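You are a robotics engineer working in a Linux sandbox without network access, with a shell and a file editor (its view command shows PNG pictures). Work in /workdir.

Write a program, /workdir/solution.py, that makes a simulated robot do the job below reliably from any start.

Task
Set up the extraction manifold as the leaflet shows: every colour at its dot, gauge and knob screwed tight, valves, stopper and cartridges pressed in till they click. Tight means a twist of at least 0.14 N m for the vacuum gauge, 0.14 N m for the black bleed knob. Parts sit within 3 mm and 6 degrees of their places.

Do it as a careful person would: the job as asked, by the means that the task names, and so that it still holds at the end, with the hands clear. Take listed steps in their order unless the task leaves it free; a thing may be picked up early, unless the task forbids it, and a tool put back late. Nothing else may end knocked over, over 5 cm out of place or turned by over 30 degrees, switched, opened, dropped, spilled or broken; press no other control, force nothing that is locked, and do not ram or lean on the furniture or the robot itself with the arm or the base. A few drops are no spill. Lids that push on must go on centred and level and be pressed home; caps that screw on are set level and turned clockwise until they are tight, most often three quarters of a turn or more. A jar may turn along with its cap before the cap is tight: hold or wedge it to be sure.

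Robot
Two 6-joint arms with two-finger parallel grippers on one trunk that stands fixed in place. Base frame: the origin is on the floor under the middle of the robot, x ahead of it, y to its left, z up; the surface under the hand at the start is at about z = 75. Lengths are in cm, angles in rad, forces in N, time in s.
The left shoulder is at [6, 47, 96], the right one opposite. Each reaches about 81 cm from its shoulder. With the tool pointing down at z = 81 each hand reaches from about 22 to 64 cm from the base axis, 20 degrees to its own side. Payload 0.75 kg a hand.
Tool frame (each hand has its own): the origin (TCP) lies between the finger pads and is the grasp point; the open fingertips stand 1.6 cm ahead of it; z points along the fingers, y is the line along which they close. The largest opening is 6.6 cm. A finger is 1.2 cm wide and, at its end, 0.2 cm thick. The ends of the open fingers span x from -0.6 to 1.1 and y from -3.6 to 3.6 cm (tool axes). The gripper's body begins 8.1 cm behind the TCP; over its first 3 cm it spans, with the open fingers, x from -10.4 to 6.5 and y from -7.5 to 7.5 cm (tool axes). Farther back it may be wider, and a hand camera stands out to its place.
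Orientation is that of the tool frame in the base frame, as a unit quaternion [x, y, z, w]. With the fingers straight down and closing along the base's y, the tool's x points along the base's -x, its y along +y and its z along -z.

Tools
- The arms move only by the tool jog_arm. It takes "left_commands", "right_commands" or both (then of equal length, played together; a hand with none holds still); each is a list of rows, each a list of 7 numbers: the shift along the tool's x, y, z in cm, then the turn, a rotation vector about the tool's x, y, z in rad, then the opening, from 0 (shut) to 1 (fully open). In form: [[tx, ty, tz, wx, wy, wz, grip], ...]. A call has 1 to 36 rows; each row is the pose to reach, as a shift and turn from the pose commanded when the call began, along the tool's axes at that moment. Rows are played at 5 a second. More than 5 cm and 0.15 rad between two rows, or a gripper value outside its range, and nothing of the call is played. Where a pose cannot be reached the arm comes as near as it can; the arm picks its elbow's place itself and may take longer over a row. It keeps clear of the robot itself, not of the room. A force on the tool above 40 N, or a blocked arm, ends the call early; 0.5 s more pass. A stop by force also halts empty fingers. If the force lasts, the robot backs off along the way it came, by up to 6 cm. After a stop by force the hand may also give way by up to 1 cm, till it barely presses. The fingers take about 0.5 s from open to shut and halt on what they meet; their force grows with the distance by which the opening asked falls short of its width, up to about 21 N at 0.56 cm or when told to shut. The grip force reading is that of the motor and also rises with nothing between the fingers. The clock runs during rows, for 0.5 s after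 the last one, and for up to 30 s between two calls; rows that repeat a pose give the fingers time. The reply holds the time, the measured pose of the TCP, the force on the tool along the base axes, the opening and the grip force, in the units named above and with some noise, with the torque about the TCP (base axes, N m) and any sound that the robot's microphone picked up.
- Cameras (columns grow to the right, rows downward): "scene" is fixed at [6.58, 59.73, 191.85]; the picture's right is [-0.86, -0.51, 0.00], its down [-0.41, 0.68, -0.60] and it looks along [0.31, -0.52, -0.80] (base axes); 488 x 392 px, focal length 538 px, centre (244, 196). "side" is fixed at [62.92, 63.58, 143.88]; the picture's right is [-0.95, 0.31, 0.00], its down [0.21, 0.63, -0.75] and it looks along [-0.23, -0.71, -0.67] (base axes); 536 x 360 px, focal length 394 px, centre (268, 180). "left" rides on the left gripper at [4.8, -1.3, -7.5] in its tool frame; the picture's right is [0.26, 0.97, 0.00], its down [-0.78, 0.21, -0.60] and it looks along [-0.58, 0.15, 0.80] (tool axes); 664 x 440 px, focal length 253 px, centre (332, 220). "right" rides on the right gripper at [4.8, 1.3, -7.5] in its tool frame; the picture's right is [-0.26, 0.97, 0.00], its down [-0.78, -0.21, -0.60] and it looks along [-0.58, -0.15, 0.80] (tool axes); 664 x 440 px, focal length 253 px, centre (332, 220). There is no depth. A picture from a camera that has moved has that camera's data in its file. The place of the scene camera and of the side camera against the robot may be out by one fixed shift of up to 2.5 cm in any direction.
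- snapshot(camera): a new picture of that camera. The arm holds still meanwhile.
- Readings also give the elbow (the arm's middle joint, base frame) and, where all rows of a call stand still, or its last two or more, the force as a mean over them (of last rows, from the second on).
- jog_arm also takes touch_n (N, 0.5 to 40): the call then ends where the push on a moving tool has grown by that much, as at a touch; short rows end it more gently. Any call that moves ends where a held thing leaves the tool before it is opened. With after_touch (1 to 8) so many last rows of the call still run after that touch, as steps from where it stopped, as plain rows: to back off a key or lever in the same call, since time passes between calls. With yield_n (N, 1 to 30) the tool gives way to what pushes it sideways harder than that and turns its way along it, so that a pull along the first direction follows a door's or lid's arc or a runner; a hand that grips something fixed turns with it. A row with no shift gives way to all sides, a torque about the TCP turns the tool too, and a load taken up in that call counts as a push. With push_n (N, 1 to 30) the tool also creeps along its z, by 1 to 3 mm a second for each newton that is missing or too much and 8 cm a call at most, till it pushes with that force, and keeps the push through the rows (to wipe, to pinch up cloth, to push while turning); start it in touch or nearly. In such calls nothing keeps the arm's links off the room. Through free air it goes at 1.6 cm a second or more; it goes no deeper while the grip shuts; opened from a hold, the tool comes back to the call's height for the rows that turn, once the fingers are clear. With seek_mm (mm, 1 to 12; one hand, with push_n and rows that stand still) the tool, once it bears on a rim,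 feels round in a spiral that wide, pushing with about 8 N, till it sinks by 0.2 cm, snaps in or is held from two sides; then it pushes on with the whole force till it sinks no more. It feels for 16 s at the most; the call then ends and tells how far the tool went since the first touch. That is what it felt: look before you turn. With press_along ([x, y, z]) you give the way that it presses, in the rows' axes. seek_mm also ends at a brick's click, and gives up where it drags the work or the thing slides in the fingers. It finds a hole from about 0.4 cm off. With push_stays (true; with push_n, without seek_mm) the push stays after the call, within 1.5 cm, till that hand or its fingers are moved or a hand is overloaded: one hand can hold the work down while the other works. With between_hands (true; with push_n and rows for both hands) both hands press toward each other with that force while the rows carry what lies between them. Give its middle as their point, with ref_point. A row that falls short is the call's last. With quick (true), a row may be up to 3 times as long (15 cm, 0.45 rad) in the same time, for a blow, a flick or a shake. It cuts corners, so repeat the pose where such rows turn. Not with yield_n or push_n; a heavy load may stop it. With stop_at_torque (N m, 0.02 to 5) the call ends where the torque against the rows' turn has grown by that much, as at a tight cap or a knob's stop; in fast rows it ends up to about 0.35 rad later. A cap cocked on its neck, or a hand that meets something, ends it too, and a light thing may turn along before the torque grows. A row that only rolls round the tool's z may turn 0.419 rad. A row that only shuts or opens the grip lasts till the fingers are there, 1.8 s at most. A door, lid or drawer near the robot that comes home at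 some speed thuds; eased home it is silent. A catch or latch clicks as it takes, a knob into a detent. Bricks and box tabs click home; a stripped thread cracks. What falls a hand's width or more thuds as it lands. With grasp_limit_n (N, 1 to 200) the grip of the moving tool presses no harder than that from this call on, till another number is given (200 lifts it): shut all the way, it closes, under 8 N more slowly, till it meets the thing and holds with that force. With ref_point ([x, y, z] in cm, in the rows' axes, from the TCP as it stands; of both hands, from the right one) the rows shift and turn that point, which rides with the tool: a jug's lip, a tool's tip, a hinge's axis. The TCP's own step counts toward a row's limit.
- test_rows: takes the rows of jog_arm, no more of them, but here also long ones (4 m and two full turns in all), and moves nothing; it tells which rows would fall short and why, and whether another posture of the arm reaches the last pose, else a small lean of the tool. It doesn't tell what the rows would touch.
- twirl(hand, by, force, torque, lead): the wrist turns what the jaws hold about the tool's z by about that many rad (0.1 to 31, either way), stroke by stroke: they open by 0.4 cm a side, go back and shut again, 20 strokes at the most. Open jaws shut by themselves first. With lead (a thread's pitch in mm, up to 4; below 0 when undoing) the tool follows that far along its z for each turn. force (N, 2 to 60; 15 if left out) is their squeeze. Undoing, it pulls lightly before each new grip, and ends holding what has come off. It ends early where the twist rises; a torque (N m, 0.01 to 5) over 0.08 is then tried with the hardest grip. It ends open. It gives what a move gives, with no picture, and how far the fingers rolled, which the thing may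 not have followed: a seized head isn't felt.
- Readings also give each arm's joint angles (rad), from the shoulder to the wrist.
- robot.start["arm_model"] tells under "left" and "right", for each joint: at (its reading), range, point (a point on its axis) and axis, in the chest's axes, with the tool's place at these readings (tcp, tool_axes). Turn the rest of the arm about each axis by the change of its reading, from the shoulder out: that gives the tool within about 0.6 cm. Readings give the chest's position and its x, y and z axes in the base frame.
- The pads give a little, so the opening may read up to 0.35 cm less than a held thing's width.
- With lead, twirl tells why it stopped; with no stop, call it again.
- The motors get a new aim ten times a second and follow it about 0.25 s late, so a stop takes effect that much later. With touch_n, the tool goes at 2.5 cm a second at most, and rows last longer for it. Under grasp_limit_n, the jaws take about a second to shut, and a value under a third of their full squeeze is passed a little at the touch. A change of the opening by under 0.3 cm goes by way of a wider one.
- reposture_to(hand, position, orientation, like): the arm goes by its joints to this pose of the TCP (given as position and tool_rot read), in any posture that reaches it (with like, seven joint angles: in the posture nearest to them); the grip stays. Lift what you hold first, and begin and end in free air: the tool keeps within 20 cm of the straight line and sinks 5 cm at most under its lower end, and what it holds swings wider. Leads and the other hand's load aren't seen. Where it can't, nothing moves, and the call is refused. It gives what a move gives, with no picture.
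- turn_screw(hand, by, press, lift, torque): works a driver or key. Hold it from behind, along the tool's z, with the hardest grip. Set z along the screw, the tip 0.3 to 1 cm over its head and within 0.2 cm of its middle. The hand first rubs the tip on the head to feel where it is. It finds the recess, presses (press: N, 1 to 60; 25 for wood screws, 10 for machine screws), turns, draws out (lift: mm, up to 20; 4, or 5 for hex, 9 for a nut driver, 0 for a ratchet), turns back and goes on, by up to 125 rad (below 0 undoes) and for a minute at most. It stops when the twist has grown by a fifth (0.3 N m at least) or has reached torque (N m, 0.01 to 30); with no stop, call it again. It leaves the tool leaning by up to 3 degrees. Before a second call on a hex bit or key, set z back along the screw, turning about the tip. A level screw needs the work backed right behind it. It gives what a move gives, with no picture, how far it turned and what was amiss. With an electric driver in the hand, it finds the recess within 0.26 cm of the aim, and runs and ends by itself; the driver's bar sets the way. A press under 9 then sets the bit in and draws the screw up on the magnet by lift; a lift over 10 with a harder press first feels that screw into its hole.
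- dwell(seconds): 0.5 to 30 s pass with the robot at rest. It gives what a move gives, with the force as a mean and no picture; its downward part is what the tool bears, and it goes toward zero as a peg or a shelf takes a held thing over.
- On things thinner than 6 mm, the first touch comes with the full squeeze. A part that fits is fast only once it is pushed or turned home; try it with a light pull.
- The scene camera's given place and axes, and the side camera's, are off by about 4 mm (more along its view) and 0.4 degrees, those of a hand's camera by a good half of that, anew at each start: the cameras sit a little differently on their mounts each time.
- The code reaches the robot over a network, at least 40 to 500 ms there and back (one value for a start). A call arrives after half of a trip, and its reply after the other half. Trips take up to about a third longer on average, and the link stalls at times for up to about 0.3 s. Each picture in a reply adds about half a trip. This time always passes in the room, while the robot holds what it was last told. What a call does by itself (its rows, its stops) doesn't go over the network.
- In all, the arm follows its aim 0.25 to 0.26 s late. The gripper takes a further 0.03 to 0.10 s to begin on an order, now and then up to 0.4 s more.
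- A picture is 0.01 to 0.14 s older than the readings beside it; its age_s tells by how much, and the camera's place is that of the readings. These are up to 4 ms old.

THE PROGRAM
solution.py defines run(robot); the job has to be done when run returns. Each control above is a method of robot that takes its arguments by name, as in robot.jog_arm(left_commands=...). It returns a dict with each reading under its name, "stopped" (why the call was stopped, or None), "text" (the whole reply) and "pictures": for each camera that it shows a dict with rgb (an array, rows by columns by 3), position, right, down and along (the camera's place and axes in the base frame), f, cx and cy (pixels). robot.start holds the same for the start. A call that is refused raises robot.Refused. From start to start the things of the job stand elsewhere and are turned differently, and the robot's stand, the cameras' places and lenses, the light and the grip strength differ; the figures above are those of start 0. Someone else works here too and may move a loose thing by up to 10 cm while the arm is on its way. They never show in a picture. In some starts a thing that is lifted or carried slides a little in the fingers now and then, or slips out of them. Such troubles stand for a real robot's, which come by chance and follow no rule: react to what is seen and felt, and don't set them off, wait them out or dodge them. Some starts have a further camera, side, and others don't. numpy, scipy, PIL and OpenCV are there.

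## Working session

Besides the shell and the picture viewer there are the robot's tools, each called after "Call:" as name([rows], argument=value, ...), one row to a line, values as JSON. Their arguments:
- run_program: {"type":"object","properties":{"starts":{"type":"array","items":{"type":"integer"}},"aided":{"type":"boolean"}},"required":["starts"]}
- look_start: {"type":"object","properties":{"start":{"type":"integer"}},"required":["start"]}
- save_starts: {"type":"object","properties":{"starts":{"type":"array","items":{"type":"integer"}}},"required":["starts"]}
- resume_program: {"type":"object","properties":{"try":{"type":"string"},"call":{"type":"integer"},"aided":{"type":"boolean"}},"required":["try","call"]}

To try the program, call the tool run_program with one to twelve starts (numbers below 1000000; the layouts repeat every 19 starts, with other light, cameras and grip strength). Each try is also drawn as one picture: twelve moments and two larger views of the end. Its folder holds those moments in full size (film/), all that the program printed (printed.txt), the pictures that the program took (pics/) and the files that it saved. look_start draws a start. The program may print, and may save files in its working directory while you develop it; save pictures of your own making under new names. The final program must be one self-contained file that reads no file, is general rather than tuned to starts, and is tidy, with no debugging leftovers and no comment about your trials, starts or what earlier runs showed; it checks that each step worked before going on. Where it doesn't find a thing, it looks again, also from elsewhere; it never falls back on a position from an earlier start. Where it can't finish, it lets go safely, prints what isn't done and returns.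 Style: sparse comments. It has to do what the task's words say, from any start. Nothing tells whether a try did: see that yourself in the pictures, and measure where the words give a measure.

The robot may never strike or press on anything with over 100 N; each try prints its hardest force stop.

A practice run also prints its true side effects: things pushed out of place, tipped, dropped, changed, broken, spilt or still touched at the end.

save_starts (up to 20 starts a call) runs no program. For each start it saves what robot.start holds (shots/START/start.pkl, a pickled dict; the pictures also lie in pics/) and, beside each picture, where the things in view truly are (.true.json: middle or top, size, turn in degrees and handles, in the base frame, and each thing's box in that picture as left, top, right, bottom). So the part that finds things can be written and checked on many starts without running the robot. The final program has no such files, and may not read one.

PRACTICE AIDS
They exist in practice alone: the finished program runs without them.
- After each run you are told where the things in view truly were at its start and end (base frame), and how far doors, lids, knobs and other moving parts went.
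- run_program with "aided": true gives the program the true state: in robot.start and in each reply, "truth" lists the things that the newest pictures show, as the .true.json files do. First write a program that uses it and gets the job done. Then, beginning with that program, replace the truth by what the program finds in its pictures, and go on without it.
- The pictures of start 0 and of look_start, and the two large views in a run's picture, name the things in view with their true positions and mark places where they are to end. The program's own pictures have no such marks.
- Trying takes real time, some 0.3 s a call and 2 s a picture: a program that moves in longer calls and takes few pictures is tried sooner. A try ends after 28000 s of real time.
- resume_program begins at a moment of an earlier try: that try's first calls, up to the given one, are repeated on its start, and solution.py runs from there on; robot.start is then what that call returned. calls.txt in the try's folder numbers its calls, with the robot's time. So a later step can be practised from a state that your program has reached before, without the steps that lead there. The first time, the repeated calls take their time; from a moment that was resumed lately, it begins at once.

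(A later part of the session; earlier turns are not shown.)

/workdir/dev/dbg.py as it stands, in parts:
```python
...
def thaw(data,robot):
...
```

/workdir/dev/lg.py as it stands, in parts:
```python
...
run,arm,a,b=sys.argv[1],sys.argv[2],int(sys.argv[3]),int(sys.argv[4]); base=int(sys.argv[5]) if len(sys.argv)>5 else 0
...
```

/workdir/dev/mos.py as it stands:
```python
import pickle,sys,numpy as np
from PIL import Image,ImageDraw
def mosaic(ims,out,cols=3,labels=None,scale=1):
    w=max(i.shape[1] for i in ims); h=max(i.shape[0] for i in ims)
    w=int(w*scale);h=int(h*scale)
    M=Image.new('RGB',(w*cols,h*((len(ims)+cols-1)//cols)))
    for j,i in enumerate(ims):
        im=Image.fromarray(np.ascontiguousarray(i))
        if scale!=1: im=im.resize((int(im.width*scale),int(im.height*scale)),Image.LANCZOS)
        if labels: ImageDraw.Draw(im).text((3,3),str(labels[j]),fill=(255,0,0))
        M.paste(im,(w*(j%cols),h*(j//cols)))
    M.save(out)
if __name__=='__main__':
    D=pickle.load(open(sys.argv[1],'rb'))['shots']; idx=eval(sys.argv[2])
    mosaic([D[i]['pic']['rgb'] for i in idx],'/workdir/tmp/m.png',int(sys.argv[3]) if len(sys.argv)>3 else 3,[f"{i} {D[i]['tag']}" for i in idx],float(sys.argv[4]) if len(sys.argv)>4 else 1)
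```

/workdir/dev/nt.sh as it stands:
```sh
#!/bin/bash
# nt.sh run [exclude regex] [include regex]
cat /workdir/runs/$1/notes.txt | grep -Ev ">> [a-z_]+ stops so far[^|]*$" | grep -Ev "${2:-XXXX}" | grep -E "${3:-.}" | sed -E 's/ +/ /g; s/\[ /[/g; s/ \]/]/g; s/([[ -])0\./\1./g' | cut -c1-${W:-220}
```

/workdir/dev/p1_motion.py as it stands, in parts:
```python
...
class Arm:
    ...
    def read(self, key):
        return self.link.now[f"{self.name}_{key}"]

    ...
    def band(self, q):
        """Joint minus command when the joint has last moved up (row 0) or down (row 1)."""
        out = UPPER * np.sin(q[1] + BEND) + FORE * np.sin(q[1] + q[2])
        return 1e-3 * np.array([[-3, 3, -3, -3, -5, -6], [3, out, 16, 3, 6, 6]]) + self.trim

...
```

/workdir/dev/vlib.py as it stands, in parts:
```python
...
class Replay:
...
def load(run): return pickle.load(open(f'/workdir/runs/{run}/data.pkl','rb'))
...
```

View /workdir/tmp/m.png

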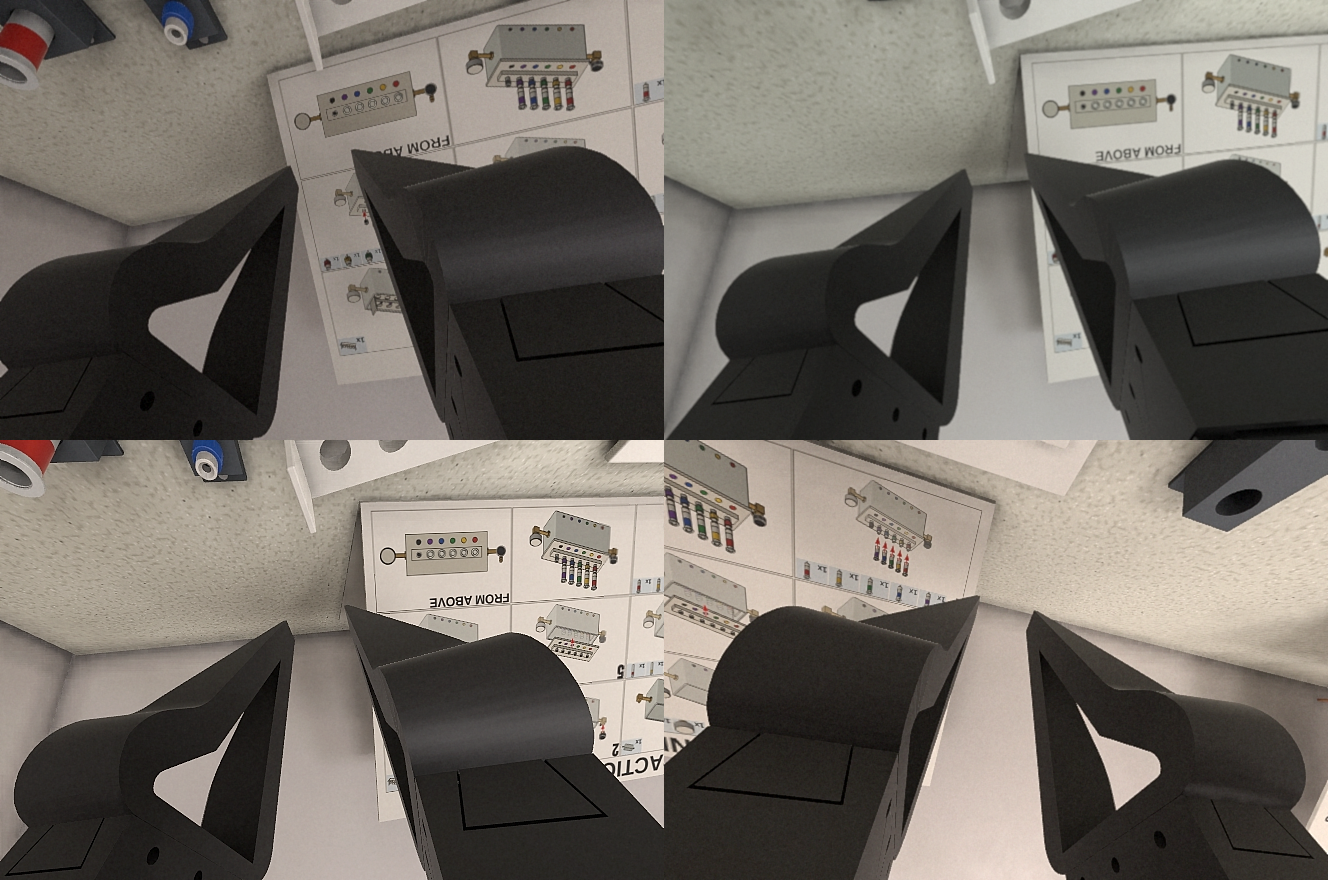

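```bash
cd /workdir/dev; ./nt.sh 025_start113 "tighten" . | sed -n 66,118p; echo; ./nt.sh 025_start115 "tighten" . | sed -n 80,122p; echo;  ./nt.sh 025_start109 "tighten" . | sed -n 76,102p
```

```text
114/33 look left ['cha+'] [26.48 11.97 1.44]
114/33 locate knob .93 39 [-15.7 .01 7.61] [-. -.]
114/33 stroke -.43 [-. .1 -.66 .01 . .01]
123/34 look left ['cha+'] [26.21 12.01 1.44]
123/34 locate knob .91 34 [-15.7 .01 7.51] [. -.]
123/34 stroke -.53 [-.12 .03 -.44 .01 .01 .01]
132/35 look left ['cha+'] [26.14 12.04 1.43]
132/35 locate knob .94 39 [-15.7 .01 7.43] [-. -.]
132/35 stroke -.61 [-.06 .01 -.57 .01 .01 .]
141/36 look left ['cha+'] [26.08 12.06 1.43]
141/36 locate knob .87 36 [-15.7 .01 7.36] [-. -.]
141/36 stroke -.68 [.09 .12 -.66 .01 . .01]
145/36 >> jog_arm stopped in row 8 (left hand): the torque grew by the amount asked; the commanded pose is now the measured one
151/37 look left ['cha+'] [25.99 12.08 1.42]
151/37 locate knob .97 34 [-15.71 .01 7.36] [.01 -.]
151/37 inspect [. .01 .]
151/37 screwed -.68
151/37 == checkpoint 151 screwing on the knob t=299.0
151/37 ## 3 screwing on the gauge
151/37 pick gauge .0 .0 -.5 -.69
154/38 look left ['sta+'] [49.1 21.55 .02]
154/38 locate gauge .81 34 [3.5 -.01 .5] [. .]
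156/39 look left ['sta+'] [49.1 21.55 .02]
156/39 locate gauge .64 27 [3.51 -.01 .49] [-. .]
157/39 at [-1.06 .59 -.42]
158/39 close 4.2 3.74 31.0
160/40 look left []
160/40 in hand 0 .69 23 [-.11 .06 .01 . .02 -.]
162/41 look left ['cha+'] [26.07 12.17 1.42]
162/41 in hand 0 .86 29 [-.01 . .03 . . -.]
164/42 look left ['cha+'] [26.05 12.18 1.41]
164/42 in hand 0 .83 27 [-.01 -.01 .05 . . .]
165/42 miss [-.4 .23 .56] [. -. -.]
167/43 look left ['cha+'] [26.05 12.21 1.41]
167/43 in hand 0 .87 29 [-.04 -.01 -.07 . -. .]
169/44 look left ['cha+'] [26. 12.2 1.41]
169/44 in hand 0 .86 27 [.03 -.04 .03 . . .]
170/44 miss [-.71 .74 -.02] [.01 .01 -.01]
172/45 look left ['cha+'] [26.03 12.2 1.41]
172/45 in hand 0 .82 27 [.01 .03 -.02 . -. -.]
174/46 look left ['cha+'] [26.02 12.22 1.41]
174/46 in hand 0 .84 28 [-.01 .01 .01 . . -.]
175/46 miss [-.88 .77 -.07] [.01 .01 -.]
176/46 started [-.74 .64 -.74]
181/47 look left ['cha-']
181/47 locate gauge .07 3 [16.5 . 7.79] [. .]
183/48 look left ['cha-']
183/48 locate gauge .17 10 [16.5 . 7.79] [. .]
185/49 look left ['cha+'] [26.08 12.19 1.41]
185/49 locate gauge .05 2 [16.5 . 7.79] [. .]
187/50 look left ['cha+'] [26.1 12.2 1.41]
187/50 locate gauge .17 8 [16.5 . 7.79] [. .]
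187/50 TROUBLE screwing on the gauge the gauge is not in its place

143/37 >> jog_arm stopped in row 9 (left hand): the torque grew by the amount asked; the commanded pose is now the measured one
149/38 look left ['cha+'] [27.35 11.69 1.5]
149/38 locate knob .97 32 [-15.72 .01 7.31] [. -.]
149/38 inspect [-.01 . -.08]
149/38 screwed -.73
149/38 == checkpoint 149 screwing on the knob t=286.6
149/38 ## 3 screwing on the gauge
149/38 pick gauge .0 .0 -.51 -.7
153/39 look left ['sta+'] [49.16 20.82 .01]
153/39 locate gauge .8 34 [3.49 .01 .5] [. .]
155/40 look left ['sta+'] [49.15 20.83 .01]
155/40 locate gauge .77 33 [3.5 .01 .49] [. -.]
156/40 at [-.22 .21 .01]
157/40 close 4.2 4.05 24.4
159/41 look left []
159/41 in hand 0 .82 29 [-.06 .06 .02 . .01 -.]
161/42 look left ['cha+'] [27.45 11.73 1.49]
161/42 in hand 0 .81 30 [-.07 .05 .08 . .02 -.]
163/43 look left ['cha+'] [27.46 11.74 1.49]
163/43 in hand 0 .84 32 [.02 .02 .1 . .01 -.]
164/43 miss [-.43 .17 .32] [. . -.]
166/44 look left ['cha+'] [27.43 11.77 1.49]
166/44 in hand 0 .84 32 [-.05 -.05 -.06 . . .]
168/45 look left ['cha+'] [27.45 11.77 1.49]
168/45 in hand 0 .83 31 [.01 .01 .04 . . -.]
169/45 miss [-.29 . .34] [. . -.]
171/46 look left ['cha+'] [27.45 11.75 1.49]
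171/46 in hand 0 .82 31 [-.03 -.03 -.05 . . .]
173/47 look left ['cha+'] [27.44 11.75 1.49]
173/47 in hand 0 .83 31 [.03 .02 .05 . -. -.]
174/47 miss [-.08 .09 .3] [. . .]
175/47 started [-.09 .06 -.06]
177/47 >> jog_arm heard: thud
180/48 look left ['cha-']
180/48 locate gauge .03 1 [16.5 . 7.79] [. .]
182/49 look left ['cha-']
182/49 locate gauge .23 11 [16.5 . 7.79] [. .]
184/50 look left ['cha+'] [27.45 11.72 1.49]
184/50 locate gauge .01 0 [16.5 . 7.79] [. .]
186/51 look left ['cha+'] [27.47 11.72 1.49]
186/51 locate gauge .18 9 [16.5 . 7.79] [. .]
186/51 TROUBLE screwing on the gauge the gauge is not in its place
188/52 look left []

139/36 locate knob .85 33 [-15.71 .01 7.43] [. -.]
139/36 stroke -.61 [-.05 -.07 -.15 . .01 -.01]
142/36 >> jog_arm stopped in row 8 (left hand): the torque grew by the amount asked; the commanded pose is now the measured one
148/37 look left ['cha+'] [26.67 12.02 1.66]
148/37 locate knob 1.0 32 [-15.71 . 7.35] [. -.01]
148/37 inspect [-. -.01 -.08]
148/37 screwed -.69
148/37 == checkpoint 148 screwing on the knob t=277.4
148/37 ## 3 screwing on the gauge
148/37 pick gauge .0 .0 -.51 -.77
151/38 look left ['sta+'] [49.94 20.56 -.01]
151/38 locate gauge .86 36 [3.5 .01 .5] [-. .]
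153/39 look left ['sta+'] [49.93 20.56 -.01]
153/39 locate gauge .73 32 [3.51 -.01 .49] [-. .]
154/39 at [-.67 .28 -.15]
155/39 close 4.2 4.0 24.2
157/40 look left []
157/40 in hand 1 .34 6 [-.77 -.02 -.73 -. .03 .]
158/40 >> jog_arm stopped in row 1 (left hand): the held thing left the tool; the commanded pose is now the measured one
158/40 == checkpoint 158 dropped gauge t=293.2
158/40 TROUBLE screwing on the gauge the gauge slipped out of the fingers
162/41 look left []
164/42 look left []
166/43 look left []
166/43 lost gauge [54.4 20.01 79.29] None
166/43 TROUBLE screwing on the gauge the gauge is lost
166/43 TROUBLE screwing on the gauge the gauge is lost
```

```bash
cd /workdir/dev; cat lg.py t17.py
```

```text
import pickle,sys,numpy as np
np.set_printoptions(linewidth=200,suppress=True,precision=2)
run,arm,a,b=sys.argv[1],sys.argv[2],int(sys.argv[3]),int(sys.argv[4]); base=int(sys.argv[5]) if len(sys.argv)>5 else 0
L=pickle.load(open(f'../runs/{run}/data.pkl','rb'))['log']
for k in range(a,b+1):
    l=L[k-1-base]; r=l['r']
    if l['name']=='snapshot': print(k,'snap'); continue
    rows=l['o'].get(arm+'_commands',[[0]*7])
    print(k,r['clock'],len(rows),np.array(rows[-1]),np.array(r[arm+'_position']),'F',np.array(r[arm+'_force']),'op',r[arm+'_opening'],r[arm+'_grip_force'],(r['stopped'] or '')[:50])
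import pickle,sys,numpy as np
np.set_printoptions(linewidth=200,suppress=True,precision=2)
L=pickle.load(open(f'../runs/{sys.argv[1]}/data.pkl','rb'))['log']
for a,b in eval(sys.argv[2]):
    while not L[a-1]['r']: a+=1
    r0=L[a-1]['r']
    for k in range(a+1,b+1):
        r=L[k-1]['r']
        if r: print(k,np.array(L[k-1]['o']['right_commands'][-1][:3]),'dq',np.round(1000*(np.delete(r['right_joint angles'],2)-np.delete(r0['right_joint angles'],2))).astype(int),'dp',np.subtract(r['right_position'],r0['right_position']),'Fz',r['right_force'][2],r['right_opening'],'snap'*('snap' in r['text']))
    print()
```

```bash
cd /workdir/dev; cat > t19.py <<'E'
from vlib import *
import sys
D=load(sys.argv[1])['shots']
for i in range(int(sys.argv[3]),int(sys.argv[4])):
    J=thaw(D[i]['state'],Replay(None)); a=getattr(J,sys.argv[2])
    f=lambda v: np.round(1000*v).astype(int)
    print(i,D[i]['n'],'q-c',f(a.joints-a.command),'band',f(a.band(a.joints)[0]),f(a.band(a.joints)[1]),'way',a.way.astype(int),'lost',a.lost.astype(int))
E
python t19.py 025_start113 left 22 48; python lg.py 025_start113 left 150 176
```

```text
22 60 q-c [-5 -1 -6  2 11 -2] band [-3  2 -4 -2 -3 -3] [ 2 44 15  2  8  3] way [ 1  1  1  1 -1  1] lost [0 0 0 0 0 0]
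23 67 q-c [ 1 29  3  1 -3  0] band [-3  2 -5 -2 -3 -3] [ 3 32 15  2  7  0] way [-1 -1  1  1 -1 -1] lost [0 0 0 0 0 0]
24 70 q-c [-3  6 -6  2  8  3] band [-3  3 -5 -2 -3 -3] [ 3 46 15  2  7  1] way [ 1  1  1 -1 -1 -1] lost [0 0 0 0 0 0]
25 72 q-c [ 4  3 -2 -3  6  7] band [-3  3 -4 -2 -3 -3] [ 3 46 15  2  7  1] way [-1  1  1 -1 -1 -1] lost [0 0 0 0 0 0]
26 76 q-c [ 0 46 13  0 -5  5] band [-3  2 -1 -2 -4 -3] [ 3 46 15  2  5  1] way [-1 -1 -1  1  1 -1] lost [0 0 0 0 0 0]
27 78 q-c [ 2 -6 30  2 -8  8] band [-3  0 -1 -2 -5 -3] [ 2 53 18  2  5  3] way [-1  1 -1 -1  1 -1] lost [0 0 0 0 0 0]
28 80 q-c [  3  12 -11   1  13   6] band [-3  3 -4 -2 -5 -3] [ 2 53 18  2  8  3] way [-1  1  1 -1 -1 -1] lost [0 0 0 0 0 0]
29 87 q-c [-1 40  5 -3  1 15] band [-3  3 -3 -2 -5 -3] [ 2 53 18  2  8  3] way [ 1 -1 -1  1  1  1] lost [0 0 0 0 0 0]
30 96 q-c [ 0 13  1 -1  0 15] band [-3  3 -3 -2 -5 -3] [ 2 53 18  2  8  3] way [-1  1  1 -1 -1  1] lost [0 0 0 0 0 0]
31 105 q-c [ 0 14  6 -2 -1  6] band [-3  3 -3 -2 -5 -3] [ 2 53 18  2  8  3] way [-1  1  1  1 -1  1] lost [0 0 0 0 0 0]
32 114 q-c [-2 13  6  4  0 10] band [-3  3 -3 -2 -5 -3] [ 2 53 18  2  8  3] way [ 1  1  1  1 -1  1] lost [0 0 0 0 0 0]
33 123 q-c [ 0 14  6  1  1 13] band [-3  3 -3 -2 -5 -3] [ 2 53 18  2  8  3] way [ 1  1  1  1 -1  1] lost [0 0 0 0 0 0]
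34 132 q-c [-1 17  6 -1 -2 15] band [-3  3 -3 -2 -5 -3] [ 2 53 18  2  8  3] way [ 1  1  1  1 -1  1] lost [0 0 0 0 0 0]
35 141 q-c [-1 13  5  0 -5  8] band [-3  3 -3 -2 -5 -3] [ 2 53 18  2  8  3] way [ 1  1  1  1 -1  1] lost [0 0 0 0 0 0]
36 151 q-c [ -2  52  18   0  -5 -27] band [-3  3 -3 -2 -5 -3] [ 2 52 18  2  8  3] way [-1 -1 -1  1  1  1] lost [1 0 0 1 0 1]
37 154 q-c [ -3 -19  71   6 -25   3] band [-3  3 -3 -2 -5 -3] [ 2 51 18  2  5  3] way [ 1  1  1 -1 -1 -1] lost [0 0 0 1 0 0]
38 156 q-c [  2 -31  82   6 -33   4] band [-3  0 -3 -2 -5 -1] [ 2 51 18  2  2  3] way [-1  1  1 -1 -1  1] lost [0 0 0 1 0 0]
39 160 q-c [  1  26  77   8 -26   0] band [-3 -3 -3 -2 -8 -1] [ 2 48 21  2 -1  3] way [-1 -1 -1 -1  1 -1] lost [0 0 0 1 0 0]
40 162 q-c [-10   3  25   5  15 -13] band [-3 -3  0 -2 -8 -1] [-1 21 21  2  2  0] way [-1 -1  1  1 -1 -1] lost [0 0 0 1 0 0]
41 164 q-c [-10 -28  35   4  11  -7] band [-3 -6  3 -2 -8 -3] [-1 21 21  2  5  0] way [ 1  1  1 -1 -1  1] lost [0 0 0 1 0 0]
42 167 q-c [-10   7  46   5  -3 -14] band [-3 -9  3 -2 -6 -3] [-1 18 27  2  6 -2] way [ 1 -1 -1 -1  1  1] lost [0 0 0 1 0 0]
43 169 q-c [-11 -25  43   4   8 -14] band [ -3 -12   3  -2  -6  -3] [-1 18 27  2  7 -2] way [ 1  1 -1 -1 -1  1] lost [0 0 0 1 0 0]
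44 172 q-c [-11  10  44   8  -3 -12] band [ -3 -15   6  -2  -5  -3] [-1 16 30  2  5 -2] way [ 1 -1 -1 -1  1  1] lost [0 0 0 1 0 0]
45 174 q-c [-10 -21  44   4   7   2] band [ -3 -17   6  -2  -5  -3] [-1 16 30  2  6 -2] way [ 1  1 -1 -1 -1 -1] lost [0 0 0 1 0 0]
46 181 q-c [ -5 -13  35   4   1   8] band [ -3 -20   9  -2  -5  -3] [-1 15 30  2  5 -1] way [ 1  1 -1 -1  1  1] lost [0 0 0 1 0 0]
47 183 q-c [-5  3 43  6  0 -9] band [ -3 -20   9  -2  -4  -3] [-1 12 33  2  5 -1] way [ 1 -1 -1 -1  1  1] lost [0 0 0 1 0 0]
150 299.0 4 [-0.47  0.88 -7.68 -0.05  0.    0.01  0.59] [22.64 -5.08 91.43] F [-0.6  0.1 -6.6] op 3.94 0.1 
151 snap
152 300.6 1 [0.   0.   0.   0.   0.   0.   0.83] [22.69 -5.1  91.59] F [ 0.5  0.6 -6.3] op 5.52 0.0 
153 306.2 24 [ 36.01 -17.44   1.22  -0.03   0.09  -2.38   0.83] [51.98 21.   88.01] F [ 5.4 -4.   3.5] op 5.52 0.1 
154 snap
155 308.0 2 [ 0.47 -0.1   6.81 -0.    0.    0.02  0.83] [51.67 20.92 81.69] F [-2.2  1.8  2.6] op 5.52 0.1 
156 snap
157 309.7 3 [-0.46  0.22  2.73 -0.   -0.02 -0.01  0.83] [51.9  20.81 78.62] F [-10.8   6.8   3.1] op 5.52 0.1 
158 311.3 1 [0. 0. 0. 0. 0. 0. 0.] [51.98 20.69 78.64] F [-12.3   6.2   4. ] op 3.74 31.0 
159 312.6 3 [-1.81 -0.44 -6.04  0.   -0.1   0.01  0.  ] [52.8  20.2  82.15] F [ 0.5 -0.1 -7.3] op 3.74 30.8 
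160 snap
161 316.0 11 [ 26.01  -6.79 -11.2   -0.05   0.1   -0.91   0.  ] [26.34 27.11 91.95] F [ 8.7 -6.2 -1.5] op 3.74 31.6 
162 snap
163 318.7 7 [-0.58  0.52  5.11 -0.02  0.   -0.01  0.  ] [26.7  27.41 87.61] F [-0.4 -1.2  5.2] op 3.74 30.6 
164 snap
165 320.4 3 [-0.39 -1.16  0.54  0.03 -0.02  0.    0.  ] [27.21 26.85 86.78] F [-7.   6.8  1.4] op 3.74 30.9 
166 321.6 2 [ 0.1   0.11 -2.88  0.01  0.    0.    0.  ] [26.96 27.06 88.66] F [ 1.1 -1.4 -8.4] op 3.74 31.5 
167 snap
168 323.1 2 [-0.45 -0.59  1.51  0.   -0.    0.    0.  ] [27.71 26.46 88.25] F [-5.7  3.9  1.8] op 3.74 31.7 
169 snap
170 324.9 3 [ 0.53  1.87  2.15 -0.04  0.01  0.    0.  ] [26.88 27.4  86.16] F [-1.7 -0.8  8.6] op 3.74 31.4 
171 326.2 3 [-0.2  -1.1  -3.68  0.04 -0.01  0.    0.  ] [27.16 27.13 88.55] F [ 0.9  0.5 -8.9] op 3.74 30.9 
172 snap
173 327.8 2 [-0.2  -0.43  1.71 -0.01  0.01 -0.02  0.  ] [27.52 26.66 87.84] F [-7.3  4.7  1.3] op 3.74 30.8 
174 snap
175 329.4 2 [ 0.65  1.49  2.04 -0.04  0.    0.01  0.  ] [26.77 27.39 86.1 ] F [0.2 0.6 7.7] op 3.74 30.8 
176 335.4 26 [-2.45  0.52  0.17  0.03 -0.03  2.31  0.  ] [28.44 29.01 85.46] F [-8.1  6.7 -1.9] op 3.74 30.9 
```

```bash
cd /workdir/dev; cat > t20.py <<'E'
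import re,sys,glob,numpy as np
np.set_printoptions(linewidth=200,suppress=True,precision=2)
for run in sorted(glob.glob(f'../runs/{sys.argv[1]}*')):
    T=open(run+'/notes.txt').read()
    out=[]
    for key in ('at','miss'):
        v=np.array([[float(x) for x in m.split()] for m in re.findall(r'\d '+key+r' \[([^\]]*)\]',T)])
        if len(v)==0: continue
        lat=np.hypot(v[:,0],v[:,1])
        out.append(f'{key} n={len(v)} lat {np.percentile(lat,[50,90,100])} z {np.percentile(v[:,2],[0,50,100])}')
    print(run[-12:],*out)
E
python t20.py 025; python t19.py 025_start110 left 24 48 | cut -c1-100;  python t19.py 025_start110 right 120 140 | cut -c1-100
```

```text
025_start105 at n=26 lat [0.1  0.27 0.41] z [-0.63 -0.03  0.19] miss n=20 lat [0.07 0.14 0.38] z [-0.18  0.24  0.51]
025_start106 at n=24 lat [0.1  0.23 0.3 ] z [-0.25  0.04  0.4 ] miss n=21 lat [0.08 0.23 0.39] z [-0.12  0.17  0.55]
025_start107 at n=6 lat [0.15 0.25 0.32] z [-0.27 -0.2   0.09] miss n=2 lat [0.15 0.2  0.21] z [0.28 0.35 0.43]
025_start108 at n=24 lat [0.17 0.38 0.55] z [-0.65 -0.01  0.62] miss n=23 lat [0.14 0.28 0.51] z [-0.07  0.2   0.35]
025_start109 at n=25 lat [0.1  0.2  0.73] z [-0.31 -0.02  0.11] miss n=19 lat [0.09 0.13 0.18] z [-0.02  0.26  0.78]
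025_start110 at n=24 lat [0.1  0.22 0.23] z [-0.42  0.01  0.16] miss n=21 lat [0.09 0.23 0.37] z [-0.15  0.28  0.45]
025_start111 at n=6 lat [0.19 0.48 0.52] z [-0.18 -0.12  0.3 ] miss n=2 lat [0.15 0.18 0.18] z [-0.07  0.13  0.33]
025_start112 at n=24 lat [0.13 0.29 0.42] z [-0.4  -0.02  0.43] miss n=23 lat [0.09 0.21 0.24] z [-0.04  0.27  0.65]
025_start113 at n=27 lat [0.18 0.43 1.21] z [-0.88 -0.12  0.12] miss n=21 lat [0.15 0.46 1.17] z [-0.4   0.22  0.56]
025_start114 at n=26 lat [0.16 0.34 0.53] z [-0.49  0.03  0.21] miss n=22 lat [0.15 0.26 0.36] z [-0.21  0.22  0.62]
025_start115 at n=26 lat [0.11 0.45 0.61] z [-0.97 -0.04  0.14] miss n=21 lat [0.08 0.29 0.46] z [-0.15  0.29  0.66]
025_start117 at n=26 lat [0.1  0.22 0.28] z [-0.41 -0.    0.2 ] miss n=19 lat [0.11 0.16 0.29] z [-0.28  0.25  0.66]
24 70 q-c [-1  7 -2 -1  8  7] band [-2  6 -4 -2 -5 -3] [ 3 47 16  3  4  3] way [ 1  1  1 -1 -1 -1] l
25 72 q-c [ 3  8 -8 -6 15  8] band [-2  7 -5 -2 -5 -3] [ 3 48 16  3  7  3] way [-1  1  1  1 -1 -1] l
26 76 q-c [  1  44  20  -1 -10   1] band [-2  7 -6 -2 -6 -3] [ 3 47 16  3  9  3] way [-1 -1 -1  1  1
27 78 q-c [ 2 24  2 -1  2  3] band [-2  7 -4 -2 -6 -3] [ 2 23 16  3  7  3] way [-1 -1  1 -1 -1 -1] l
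28 80 q-c [ 2  1 -1 -9  3  5] band [-2  5 -3 -2 -6 -3] [ 2 23 16  3  6  3] way [-1  1  1  1 -1 -1] l
29 87 q-c [ 1 17  7 -3 -2 15] band [-2  3 -2 -2 -6 -3] [ 2 23 16  3  4  3] way [ 1 -1 -1 -1  1  1] l
30 95 q-c [-1 15  6  2 -3 12] band [-2  3 -2 -2 -6 -3] [ 2 23 16  3  4  3] way [ 1 -1 -1 -1  1  1] l
31 104 q-c [-1  7  1  1  0 12] band [-2  3 -2 -2 -6 -3] [ 2 23 16  3  4  3] way [-1  1  1  1 -1 -1] 
32 112 q-c [ 1  9  3  1  0 17] band [-2  3 -2 -2 -6 -3] [ 2 23 16  3  4  3] way [-1  1  1  1 -1 -1] 
33 120 q-c [-1 11  5  1  2  8] band [-2  3 -2 -2 -6 -3] [ 2 23 16  3  4  3] way [-1  1  1  1 -1 -1] 
34 128 q-c [ 1 11  5 -2  0 22] band [-2  3 -2 -2 -6 -3] [ 2 23 16  3  4  3] way [-1  1  1  1 -1 -1] 
35 136 q-c [ 3 13  5 -2 -2 13] band [-2  3 -2 -2 -6 -3] [ 2 23 16  3  4  3] way [-1  1  1  1 -1 -1] 
36 146 q-c [  1  23  16  -1  -6 -14] band [-2  3 -2 -2 -6 -3] [ 2 23 16  3  4  3] way [-1 -1 -1  1  
37 149 q-c [ 9  0  8 -3  2  3] band [-2  2 -2 -2 -6 -3] [ 2 52 16  3  4  3] way [ 1  1  1 -1 -1 -1] 
38 151 q-c [14  0  7 -4  5 -6] band [-2  1  1 -2 -6 -3] [ 2 52 16  3  5  3] way [-1  1  1  1 -1  1] 
39 155 q-c [ 11  46  26  -6 -10  -3] band [-2 -1  4 -2 -7 -3] [ 2 50 19  3  2  3] way [-1 -1 -1  1  
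40 157 q-c [ 2 51 -8 -4  8 -1] band [-2 -1  4 -2 -7 -3] [ 2 50 19  3  2  2] way [-1 -1  1  1 -1 -1] 
41 159 q-c [ 3  1  7 -2 -2 -3] band [-2  0  5 -2 -7 -3] [ 2 50 19  3  1  2] way [-1  1  1 -1 -1 -1] 
42 166 q-c [-1 16  3 -2 -1  8] band [-2  0  5 -2 -7 -3] [ 2 50 19  3  1  2] way [ 1  1 -1 -1  1  1] 
43 175 q-c [-1 10  5 -1 -1 12] band [-2  0  5 -2 -7 -3] [ 2 51 19  3  1  1] way [-1  1  1  1 -1 -1] 
44 184 q-c [-1 10  6 -1 -4  6] band [-2  0  3 -2 -7 -3] [ 2 50 19  3  1  2] way [-1  1  1  1 -1 -1] 
45 192 q-c [-1 14  5 -1 -2  8] band [-2  0  3 -2 -7 -3] [ 2 50 19  3  1  2] way [-1  1  1  1 -1 -1] 
46 201 q-c [  0  50  19   2  -7 -18] band [-2  0  3 -2 -7 -3] [ 2 50 19  3  1  2] way [-1 -1 -1  1  
47 203 q-c [-24  10  11   4  -3   2] band [-2  0  5 -2 -7 -3] [ 2 19 19  3 -1  2] way [ 1  1  1  1 -
120 438 q-c [-4 53 14 -2 -4 -3] band [-4  8 -2 -3 -3 -6] [ 1 57 19  1  6  1] way [ 1 -1 -1 -1  1 -1]
121 440 q-c [-8 53  3  1 -2 -5] band [-5  8  0 -3 -3 -6] [ 1 52 19  1  6  1] way [ 1 -1  1  1 -1 -1]
122 442 q-c [-7  7 -4  3  7 -1] band [-5  8 -1 -3 -3 -6] [ 1 52 19  1  6  1] way [ 1  1  1 -1 -1 -1]
123 450 q-c [-4 43 28 -2 -9 -1] band [-5  7 -4 -3 -5 -6] [ 1 49 21  1  8  1] way [ 1 -1 -1 -1  1 -1]
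124 453 q-c [-2 13 -5 -2  3 -2] band [-5  7 -4 -3 -5 -6] [ 0 41 21  1  7  1] way [-1  1  1  1 -1 -1]
125 455 q-c [-6  5 -8  2 14 -2] band [-5  7 -5 -3 -5 -6] [ 0 41 21  1  9  1] way [ 1  1  1 -1 -1 -1]
126 459 q-c [-4 51 -1  1  8 -1] band [-5  6 -6 -3 -2 -6] [ 0 44 21  1 11  1] way [ 1 -1 -1 -1  1 -1]
127 461 q-c [-10   5  12   1  -4  -3] band [-6  6 -6 -3 -3 -6] [ 0 51 19  1 11  1] way [ 1  1 -1  1 
128 463 q-c [-6  3  2  3  4 -5] band [-6  5 -4 -3 -3 -6] [ 0 51 19  1  9  1] way [ 1  1  1 -1 -1  1]
129 471 q-c [-3 50 11 -3  1  1] band [-6  4 -2 -3 -2 -6] [ 0 51 16  1  8  1] way [ 1 -1 -1  1  1 -1]
130 474 q-c [ 2  9 -2 -4  8  1] band [-6  6 -2 -3 -2 -6] [ 1 58 16  1  8  1] way [-1  1  1 -1 -1  1]
131 476 q-c [ 1  4  3 -6  7  7] band [-6  5  0 -3 -2 -6] [ 1 58 16  1  8  1] way [-1  1  1  1 -1 -1]
132 480 q-c [-2 53 16  0  0 -2] band [-6  7 -3 -3 -1 -6] [ 1 56 16  1 10  1] way [-1 -1 -1  1  1 -1]
133 482 q-c [ -4  52 -14   1  12  -4] band [-6  7 -6 -3 -1 -6] [ 1 46 16  1 10  1] way [ 1 -1  1  1 
134 484 q-c [ 0  2  1  2  3 -2] band [-6  5 -4 -3 -1 -6] [ 1 46 16  1  8  1] way [-1  1  1 -1 -1 -1]
135 491 q-c [-5 44 15 -2  0 -3] band [-6  0 -4 -3 -1 -6] [ 1 45 16  1  8  1] way [ 1 -1 -1 -1  1  1]
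136 494 q-c [ 0  4  4 -4  1 -1] band [-6  2 -4 -3 -1 -6] [ 1 55 16  1  8  1] way [-1  1  1  1 -1  1]
137 496 q-c [-2  4  4 -4 -1 -1] band [-6  2 -2 -3 -1 -6] [ 1 55 16  1  5  1] way [-1  1  1  1 -1  1]
138 500 q-c [-5 54 17 -4 -8  0] band [-6  2  1 -3 -3 -6] [ 1 55 16  1  3  1] way [ 1 -1 -1  1  1  1]
139 502 q-c [-10  48 -14  -1  17  -8] band [-7  2 -2 -3 -3 -6] [ 1 46 16  1  3  1] way [ 1 -1  1  1 
```

```bash
cd /workdir/dev; for r in ../runs/024* ../runs/025*; do echo -n "${r: -8} "; ./nt.sh ${r#../runs/} XXX " miss | started | stroke |## 4" | awk '/## 4/{exit} /miss/{m=$0} /started/{sub(/.*miss/,"",m); s=$0; sub(/.*started/,"",s); printf "| miss%s st%s ", m, s; n=1} /stroke/{if(n){printf "first %s ", $3; n=0}}'; echo; done; python mos.py ../runs/025_start115/data.pkl "[45,46,47,49,51,52]" 3 0.75
```

```text
start101 | miss [.05 .06 .23] [-.01 -.01 .] st [.02 .02 -.15] first -.18 | miss [.02 .17 .1] [.01 . -.] st [-.59 .05 -.66] first -.48 
start103 | miss [.04 -. .3] [-. . -.] st [.11 .3 -.23] first -.23 | miss [-.04 .01 .31] [. .01 -.01] st [-.72 .15 -.58] first -.49 
start104 | miss [-.13 .02 .34] [. . -.] st [-.09 .1 -.21] first -.17 | miss [-.01 .06 .22] [-. . -.01] st [-.2 .24 -.29] first -.51 
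4_start2 | miss [.05 -.04 .37] [-. -. -.01] st [.04 -.01 -.2] first -.19 | miss [-.06 -.03 .07] [. . .] st [-.05 .05 -.62] first -.51 
start105 | miss [.01 .05 .16] [.01 . .01] st [-.07 .06 -.2] first -.19 | miss [-.05 .21 .4] [-. -.01 .02] st [-.02 .12 -.14] first -.51 
start106 | miss [-.01 .06 .38] [-. -. .01] st [.09 -.01 -.18] first -.19 | miss [-.09 .16 -.12] [. .01 .] st [-.58 -.02 -.67] first -.5 
start107 | miss [.17 .12 .43] [-. -. -.] st [-.03 .13 -.11] first -.16 | miss [-.05 .07 .28] [. . .] st [-.34 .07 -.69] first -.56 
start108 | miss [.05 -.12 .29] [-. -. .] st [.05 .06 -.2] first -.2 | miss [-.21 .02 -.03] [.01 . -.01] st [-.33 .07 -.69] first -.51 
start109 | miss [-.1 .02 .15] [. -. -.] st [-.1 -.03 -.15] first -.19 
start110 | miss [.09 -.05 .45] [-.01 -.01 -.] st [-.02 -.13 -.09] first -.18 | miss [-.01 .06 -.13] [.01 . .] st [-.03 .01 -.66] first -.47 
start111 | miss [.06 .1 .33] [-. -. -.] st [-.2 .08 -.15] first -.12 | miss [-.13 .13 -.07] [.01 .01 .] st [-.41 .13 -.81] first -.54 
start112 | miss [. .02 .47] [-.01 -. -.] st [.09 .08 -.16] first -.19 | miss [-.21 .04 .27] [. . -.01] st [-.3 .13 -.67] first -.52 
start113 | miss [-.05 .06 .13] [. . -.] st [.04 -.01 .09] first -.21 | miss [-.88 .77 -.07] [.01 .01 -.] st [-.74 .64 -.74] 
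start114 | miss [-.14 .1 .16] [.01 . -.] st [-.04 -.07 -.25] first -.22 | miss [-.2 .01 .38] [-. . .] st [-.39 .14 -.53] first -.5 
start115 | miss [-.03 .01 .25] [. . -.] st [-.16 -.13 -.2] first -.22 | miss [-.08 .09 .3] [. . .] st [-.09 .06 -.06] 
start117 | miss [-.05 .08 .33] [-. -. -.] st [.13 .06 -.19] first -.18 | miss [.01 .03 .17] [-. . .] st [-.68 .1 -.74] first -.52 
```

View /workdir/tmp/m.png

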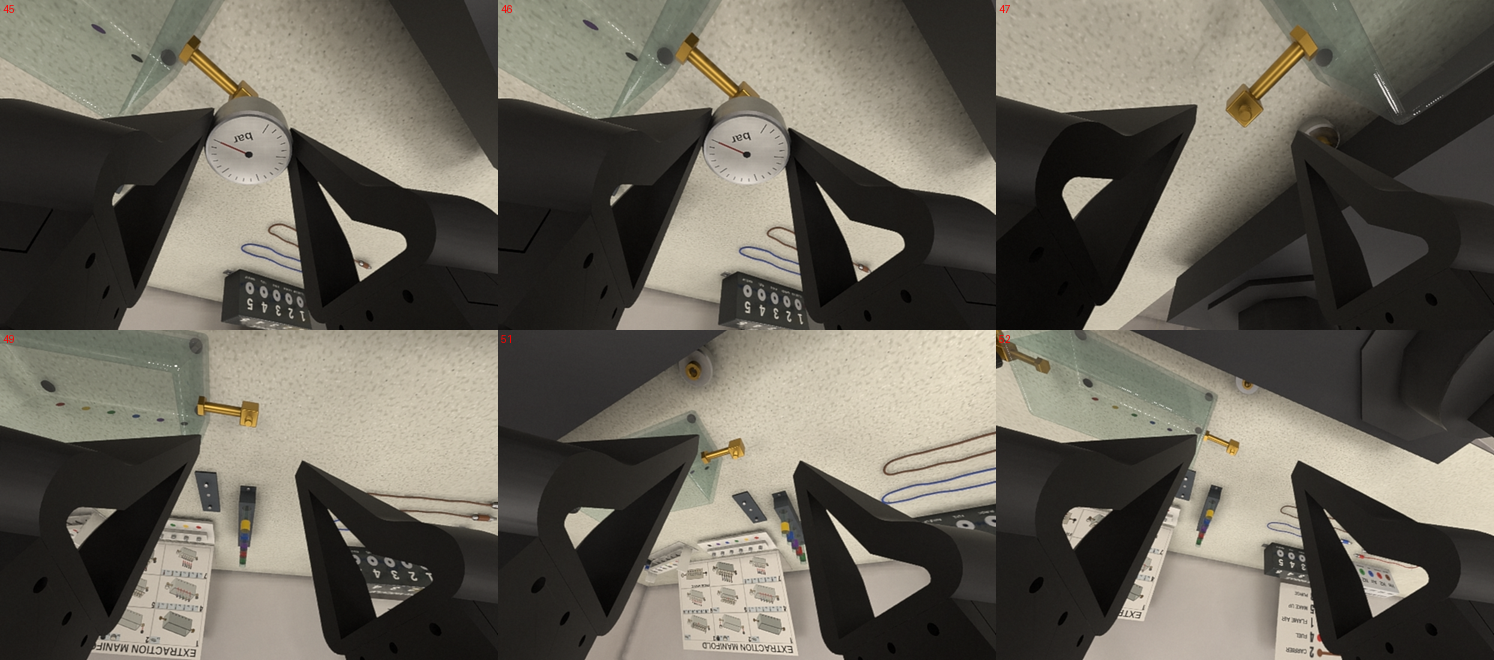

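```bash
cd /workdir/dev; ls ../runs/025_start110 | grep -v "^ck" ; cat ../runs/025_start110/printed.txt | head; python - <<'E'
import pickle
D=pickle.load(open('../runs/025_start110/data.pkl','rb'))
t=D['shots'][-1]['truth']
for x in (t if isinstance(t,list) else t['things']): print(x)
l=[l for l in D['log'] if l['name']=='reposture_to'][0]
print(l['r']['text'][:1200])
E
./nt.sh 025_start106 XXX "no click|clicked|entered|inspect|##|straight" | sed -n '/valve/,$p' | head -60
```

```text
calls.txt
data.pkl
film
film.png
notes.txt
pics
printed.txt
solution.py
{'name': 'glass vacuum chamber', 'centre': [26.0, -2.6, 80.5], 'size': [34.0, 9.8, 11.0], 'yaw': -86.0, 'tilt': 0, 'foot_top_z': [75.0, 86.0]}
{'name': 'white tube rack', 'centre': [26.1, -2.2, 80.3], 'size': [21.0, 8.2, 8.6], 'yaw': -87.0, 'tilt': 0, 'foot_top_z': [76.0, 84.6]}
{'name': 'manifold lid', 'centre': [26.0, -2.2, 87.0], 'size': [23.2, 10.4, 3.5], 'yaw': -86.0, 'tilt': 0, 'foot_top_z': [85.3, 88.8]}
{'name': 'red banded collection tube', 'centre': [25.8, 5.7, 80.8], 'size': [1.6, 1.5, 8.8], 'yaw': -149.0, 'tilt': 0, 'foot_top_z': [76.4, 85.2]}
{'name': 'yellow banded collection tube', 'centre': [26.0, 2.5, 80.8], 'size': [1.6, 1.5, 8.8], 'yaw': -128.0, 'tilt': 0, 'foot_top_z': [76.4, 85.2]}
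{'name': 'green banded collection tube', 'centre': [26.2, -0.7, 80.8], 'size': [1.6, 1.5, 8.8], 'yaw': -138.0, 'tilt': 0, 'foot_top_z': [76.4, 85.2]}
{'name': 'blue banded collection tube', 'centre': [26.1, -3.8, 80.8], 'size': [1.6, 1.5, 8.8], 'yaw': -134.0, 'tilt': 0, 'foot_top_z': [76.4, 85.2]}
{'name': 'purple banded collection tube', 'centre': [26.4, -6.9, 80.8], 'size': [1.6, 1.5, 8.8], 'yaw': -140.0, 'tilt': 0, 'foot_top_z': [76.4, 85.2]}
{'name': 'red flow valve', 'centre': [25.5, 5.8, 89.6], 'size': [1.6, 1.6, 3.2], 'yaw': -32.0, 'tilt': 0, 'foot_top_z': [88.0, 91.2]}
{'name': 'red banded sorbent cartridge', 'centre': [25.5, 5.8, 93.8], 'size': [2.1, 2.0, 6.8], 'yaw': -30.0, 'tilt': 0, 'foot_top_z': [90.4, 97.2]}
{'name': 'yellow flow valve', 'centre': [25.7, 2.7, 89.6], 'size': [1.6, 1.6, 3.2], 'yaw': -31.0, 'tilt': 1, 'foot_top_z': [88.0, 91.2]}
{'name': 'yellow banded sorbent cartridge', 'centre': [25.7, 2.7, 93.8], 'size': [2.1, 2.0, 6.8], 'yaw': -24.0, 'tilt': 0, 'foot_top_z': [90.5, 97.2]}
{'name': 'green flow valve', 'centre': [25.9, -0.6, 89.6], 'size': [1.6, 1.6, 3.2], 'yaw': -35.0, 'tilt': 0, 'foot_top_z': [88.0, 91.2]}
{'name': 'green banded sorbent cartridge', 'centre': [25.9, -0.6, 93.8], 'size': [2.1, 2.0, 6.8], 'yaw': -25.0, 'tilt': 0, 'foot_top_z': [90.4, 97.2]}
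{'name': 'blue flow valve', 'centre': [26.1, -3.8, 89.6], 'size': [1.6, 1.6, 3.2], 'yaw': -34.0, 'tilt': 1, 'foot_top_z': [88.0, 91.2]}
{'name': 'blue banded sorbent cartridge', 'centre': [26.1, -3.8, 93.8], 'size': [2.1, 2.0, 6.8], 'yaw': -50.0, 'tilt': 0, 'foot_top_z': [90.4, 97.2]}
clock: 2.5
left_position: [30.19, 41.88, 103.5]
left_tool_rot: [0.1, 0.995, 0.002, -0.014]
left_force: [8.0, -2.4, 4.9]
left_ft_torque: [0.06, 0.3, 0.02]
left_opening: 6.61
left_grip_force: 0.0
left_joint angles: [0.209, -0.346, 0.0, 2.009, 0.0, 1.508, 0.009]
left_elbow: [1.49, 47.99, 126.21]
right_position: [36.55, -25.88, 103.92]
right_tool_rot: [0.0, 1.0, -0.003, -0.004]
right_force: [2.3, 1.3, 2.4]
right_ft_torque: [-0.1, 0.1, -0.03]
right_opening: 6.61
right_grip_force: 0.0
right_joint angles: [0.606, 0.049, 0.0, 1.581, 0.0, 1.522, 0.604]
right_elbow: [12.09, -42.78, 125.7]
chest position: [0.01, -0.01, 96.01]
chest axes: [[1.0, 0.0001, 0.0], [-0.0001, 1.0, 0.0], [0.0, 0.0, 1.0]]
405/110 ## 11 pressing the red valve in
420/115 entered [.06 . -.32]
426/116 no click [-. -.02 -.3]
432/118 entered [-.02 -.04 -.24]
433/118 clicked [-.01 -.04 -.64]
437/119 inspect [-. .02 -.01]
437/119 ## 12 pressing the yellow valve in
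452/124 entered [.05 .01 -.22]
454/124 clicked [.02 -.02 -.75]
458/125 inspect [-.02 .02 -.07]
458/125 ## 13 pressing the green valve in
473/130 entered [.07 .04 -.2]
475/130 clicked [.04 .04 -.82]
479/131 inspect [. .01 -.06]
479/131 ## 14 pressing the blue valve in
494/136 entered [.02 .05 -.18]
497/136 clicked [-.01 -.05 -.79]
501/137 inspect [.03 .01 -.02]
501/137 ## 15 pressing the purple valve in
516/142 entered [.03 .03 -.16]
518/142 clicked [.04 .01 -.63]
522/143 inspect [-.01 .02 -.02]
522/143 ## 16 pressing the stopper in
537/148 entered [.05 -.01 -.58]
538/148 clicked [.04 .01 -.71]
542/149 inspect [-. .02 .01]
542/149 ## 17 pressing the red cartridge in
558/154 entered [.04 .06 -.13]
559/154 clicked [-.06 -.01 -.67]
563/155 inspect [.02 -.01 -.]
563/155 ## 18 pressing the yellow cartridge in
578/160 entered [.04 .07 -.08]
579/160 clicked [-.01 .07 -.55]
583/161 inspect [-.04 .02 .05]
583/161 ## 19 pressing the green cartridge in
598/166 entered [.03 .1 -.45]
599/166 clicked [-. -.01 -.68]
603/167 inspect [-.04 .02 -.08]
603/167 ## 20 pressing the blue cartridge in
618/172 entered [-.01 .01 -.03]
624/173 no click [-.24 -.07 -.49]
630/175 entered [.04 .06 -.15]
630/175 clicked [.04 .06 -.15]
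634/176 inspect [-.23 .03 .32]
634/176 ## 21 pressing the purple cartridge in
649/181 entered [.16 .16 -.01]
649/181 clicked [.16 .16 -.01]
651/181 straightened [.1 .01 -.05]
655/182 inspect [-.09 .1 .35]
```

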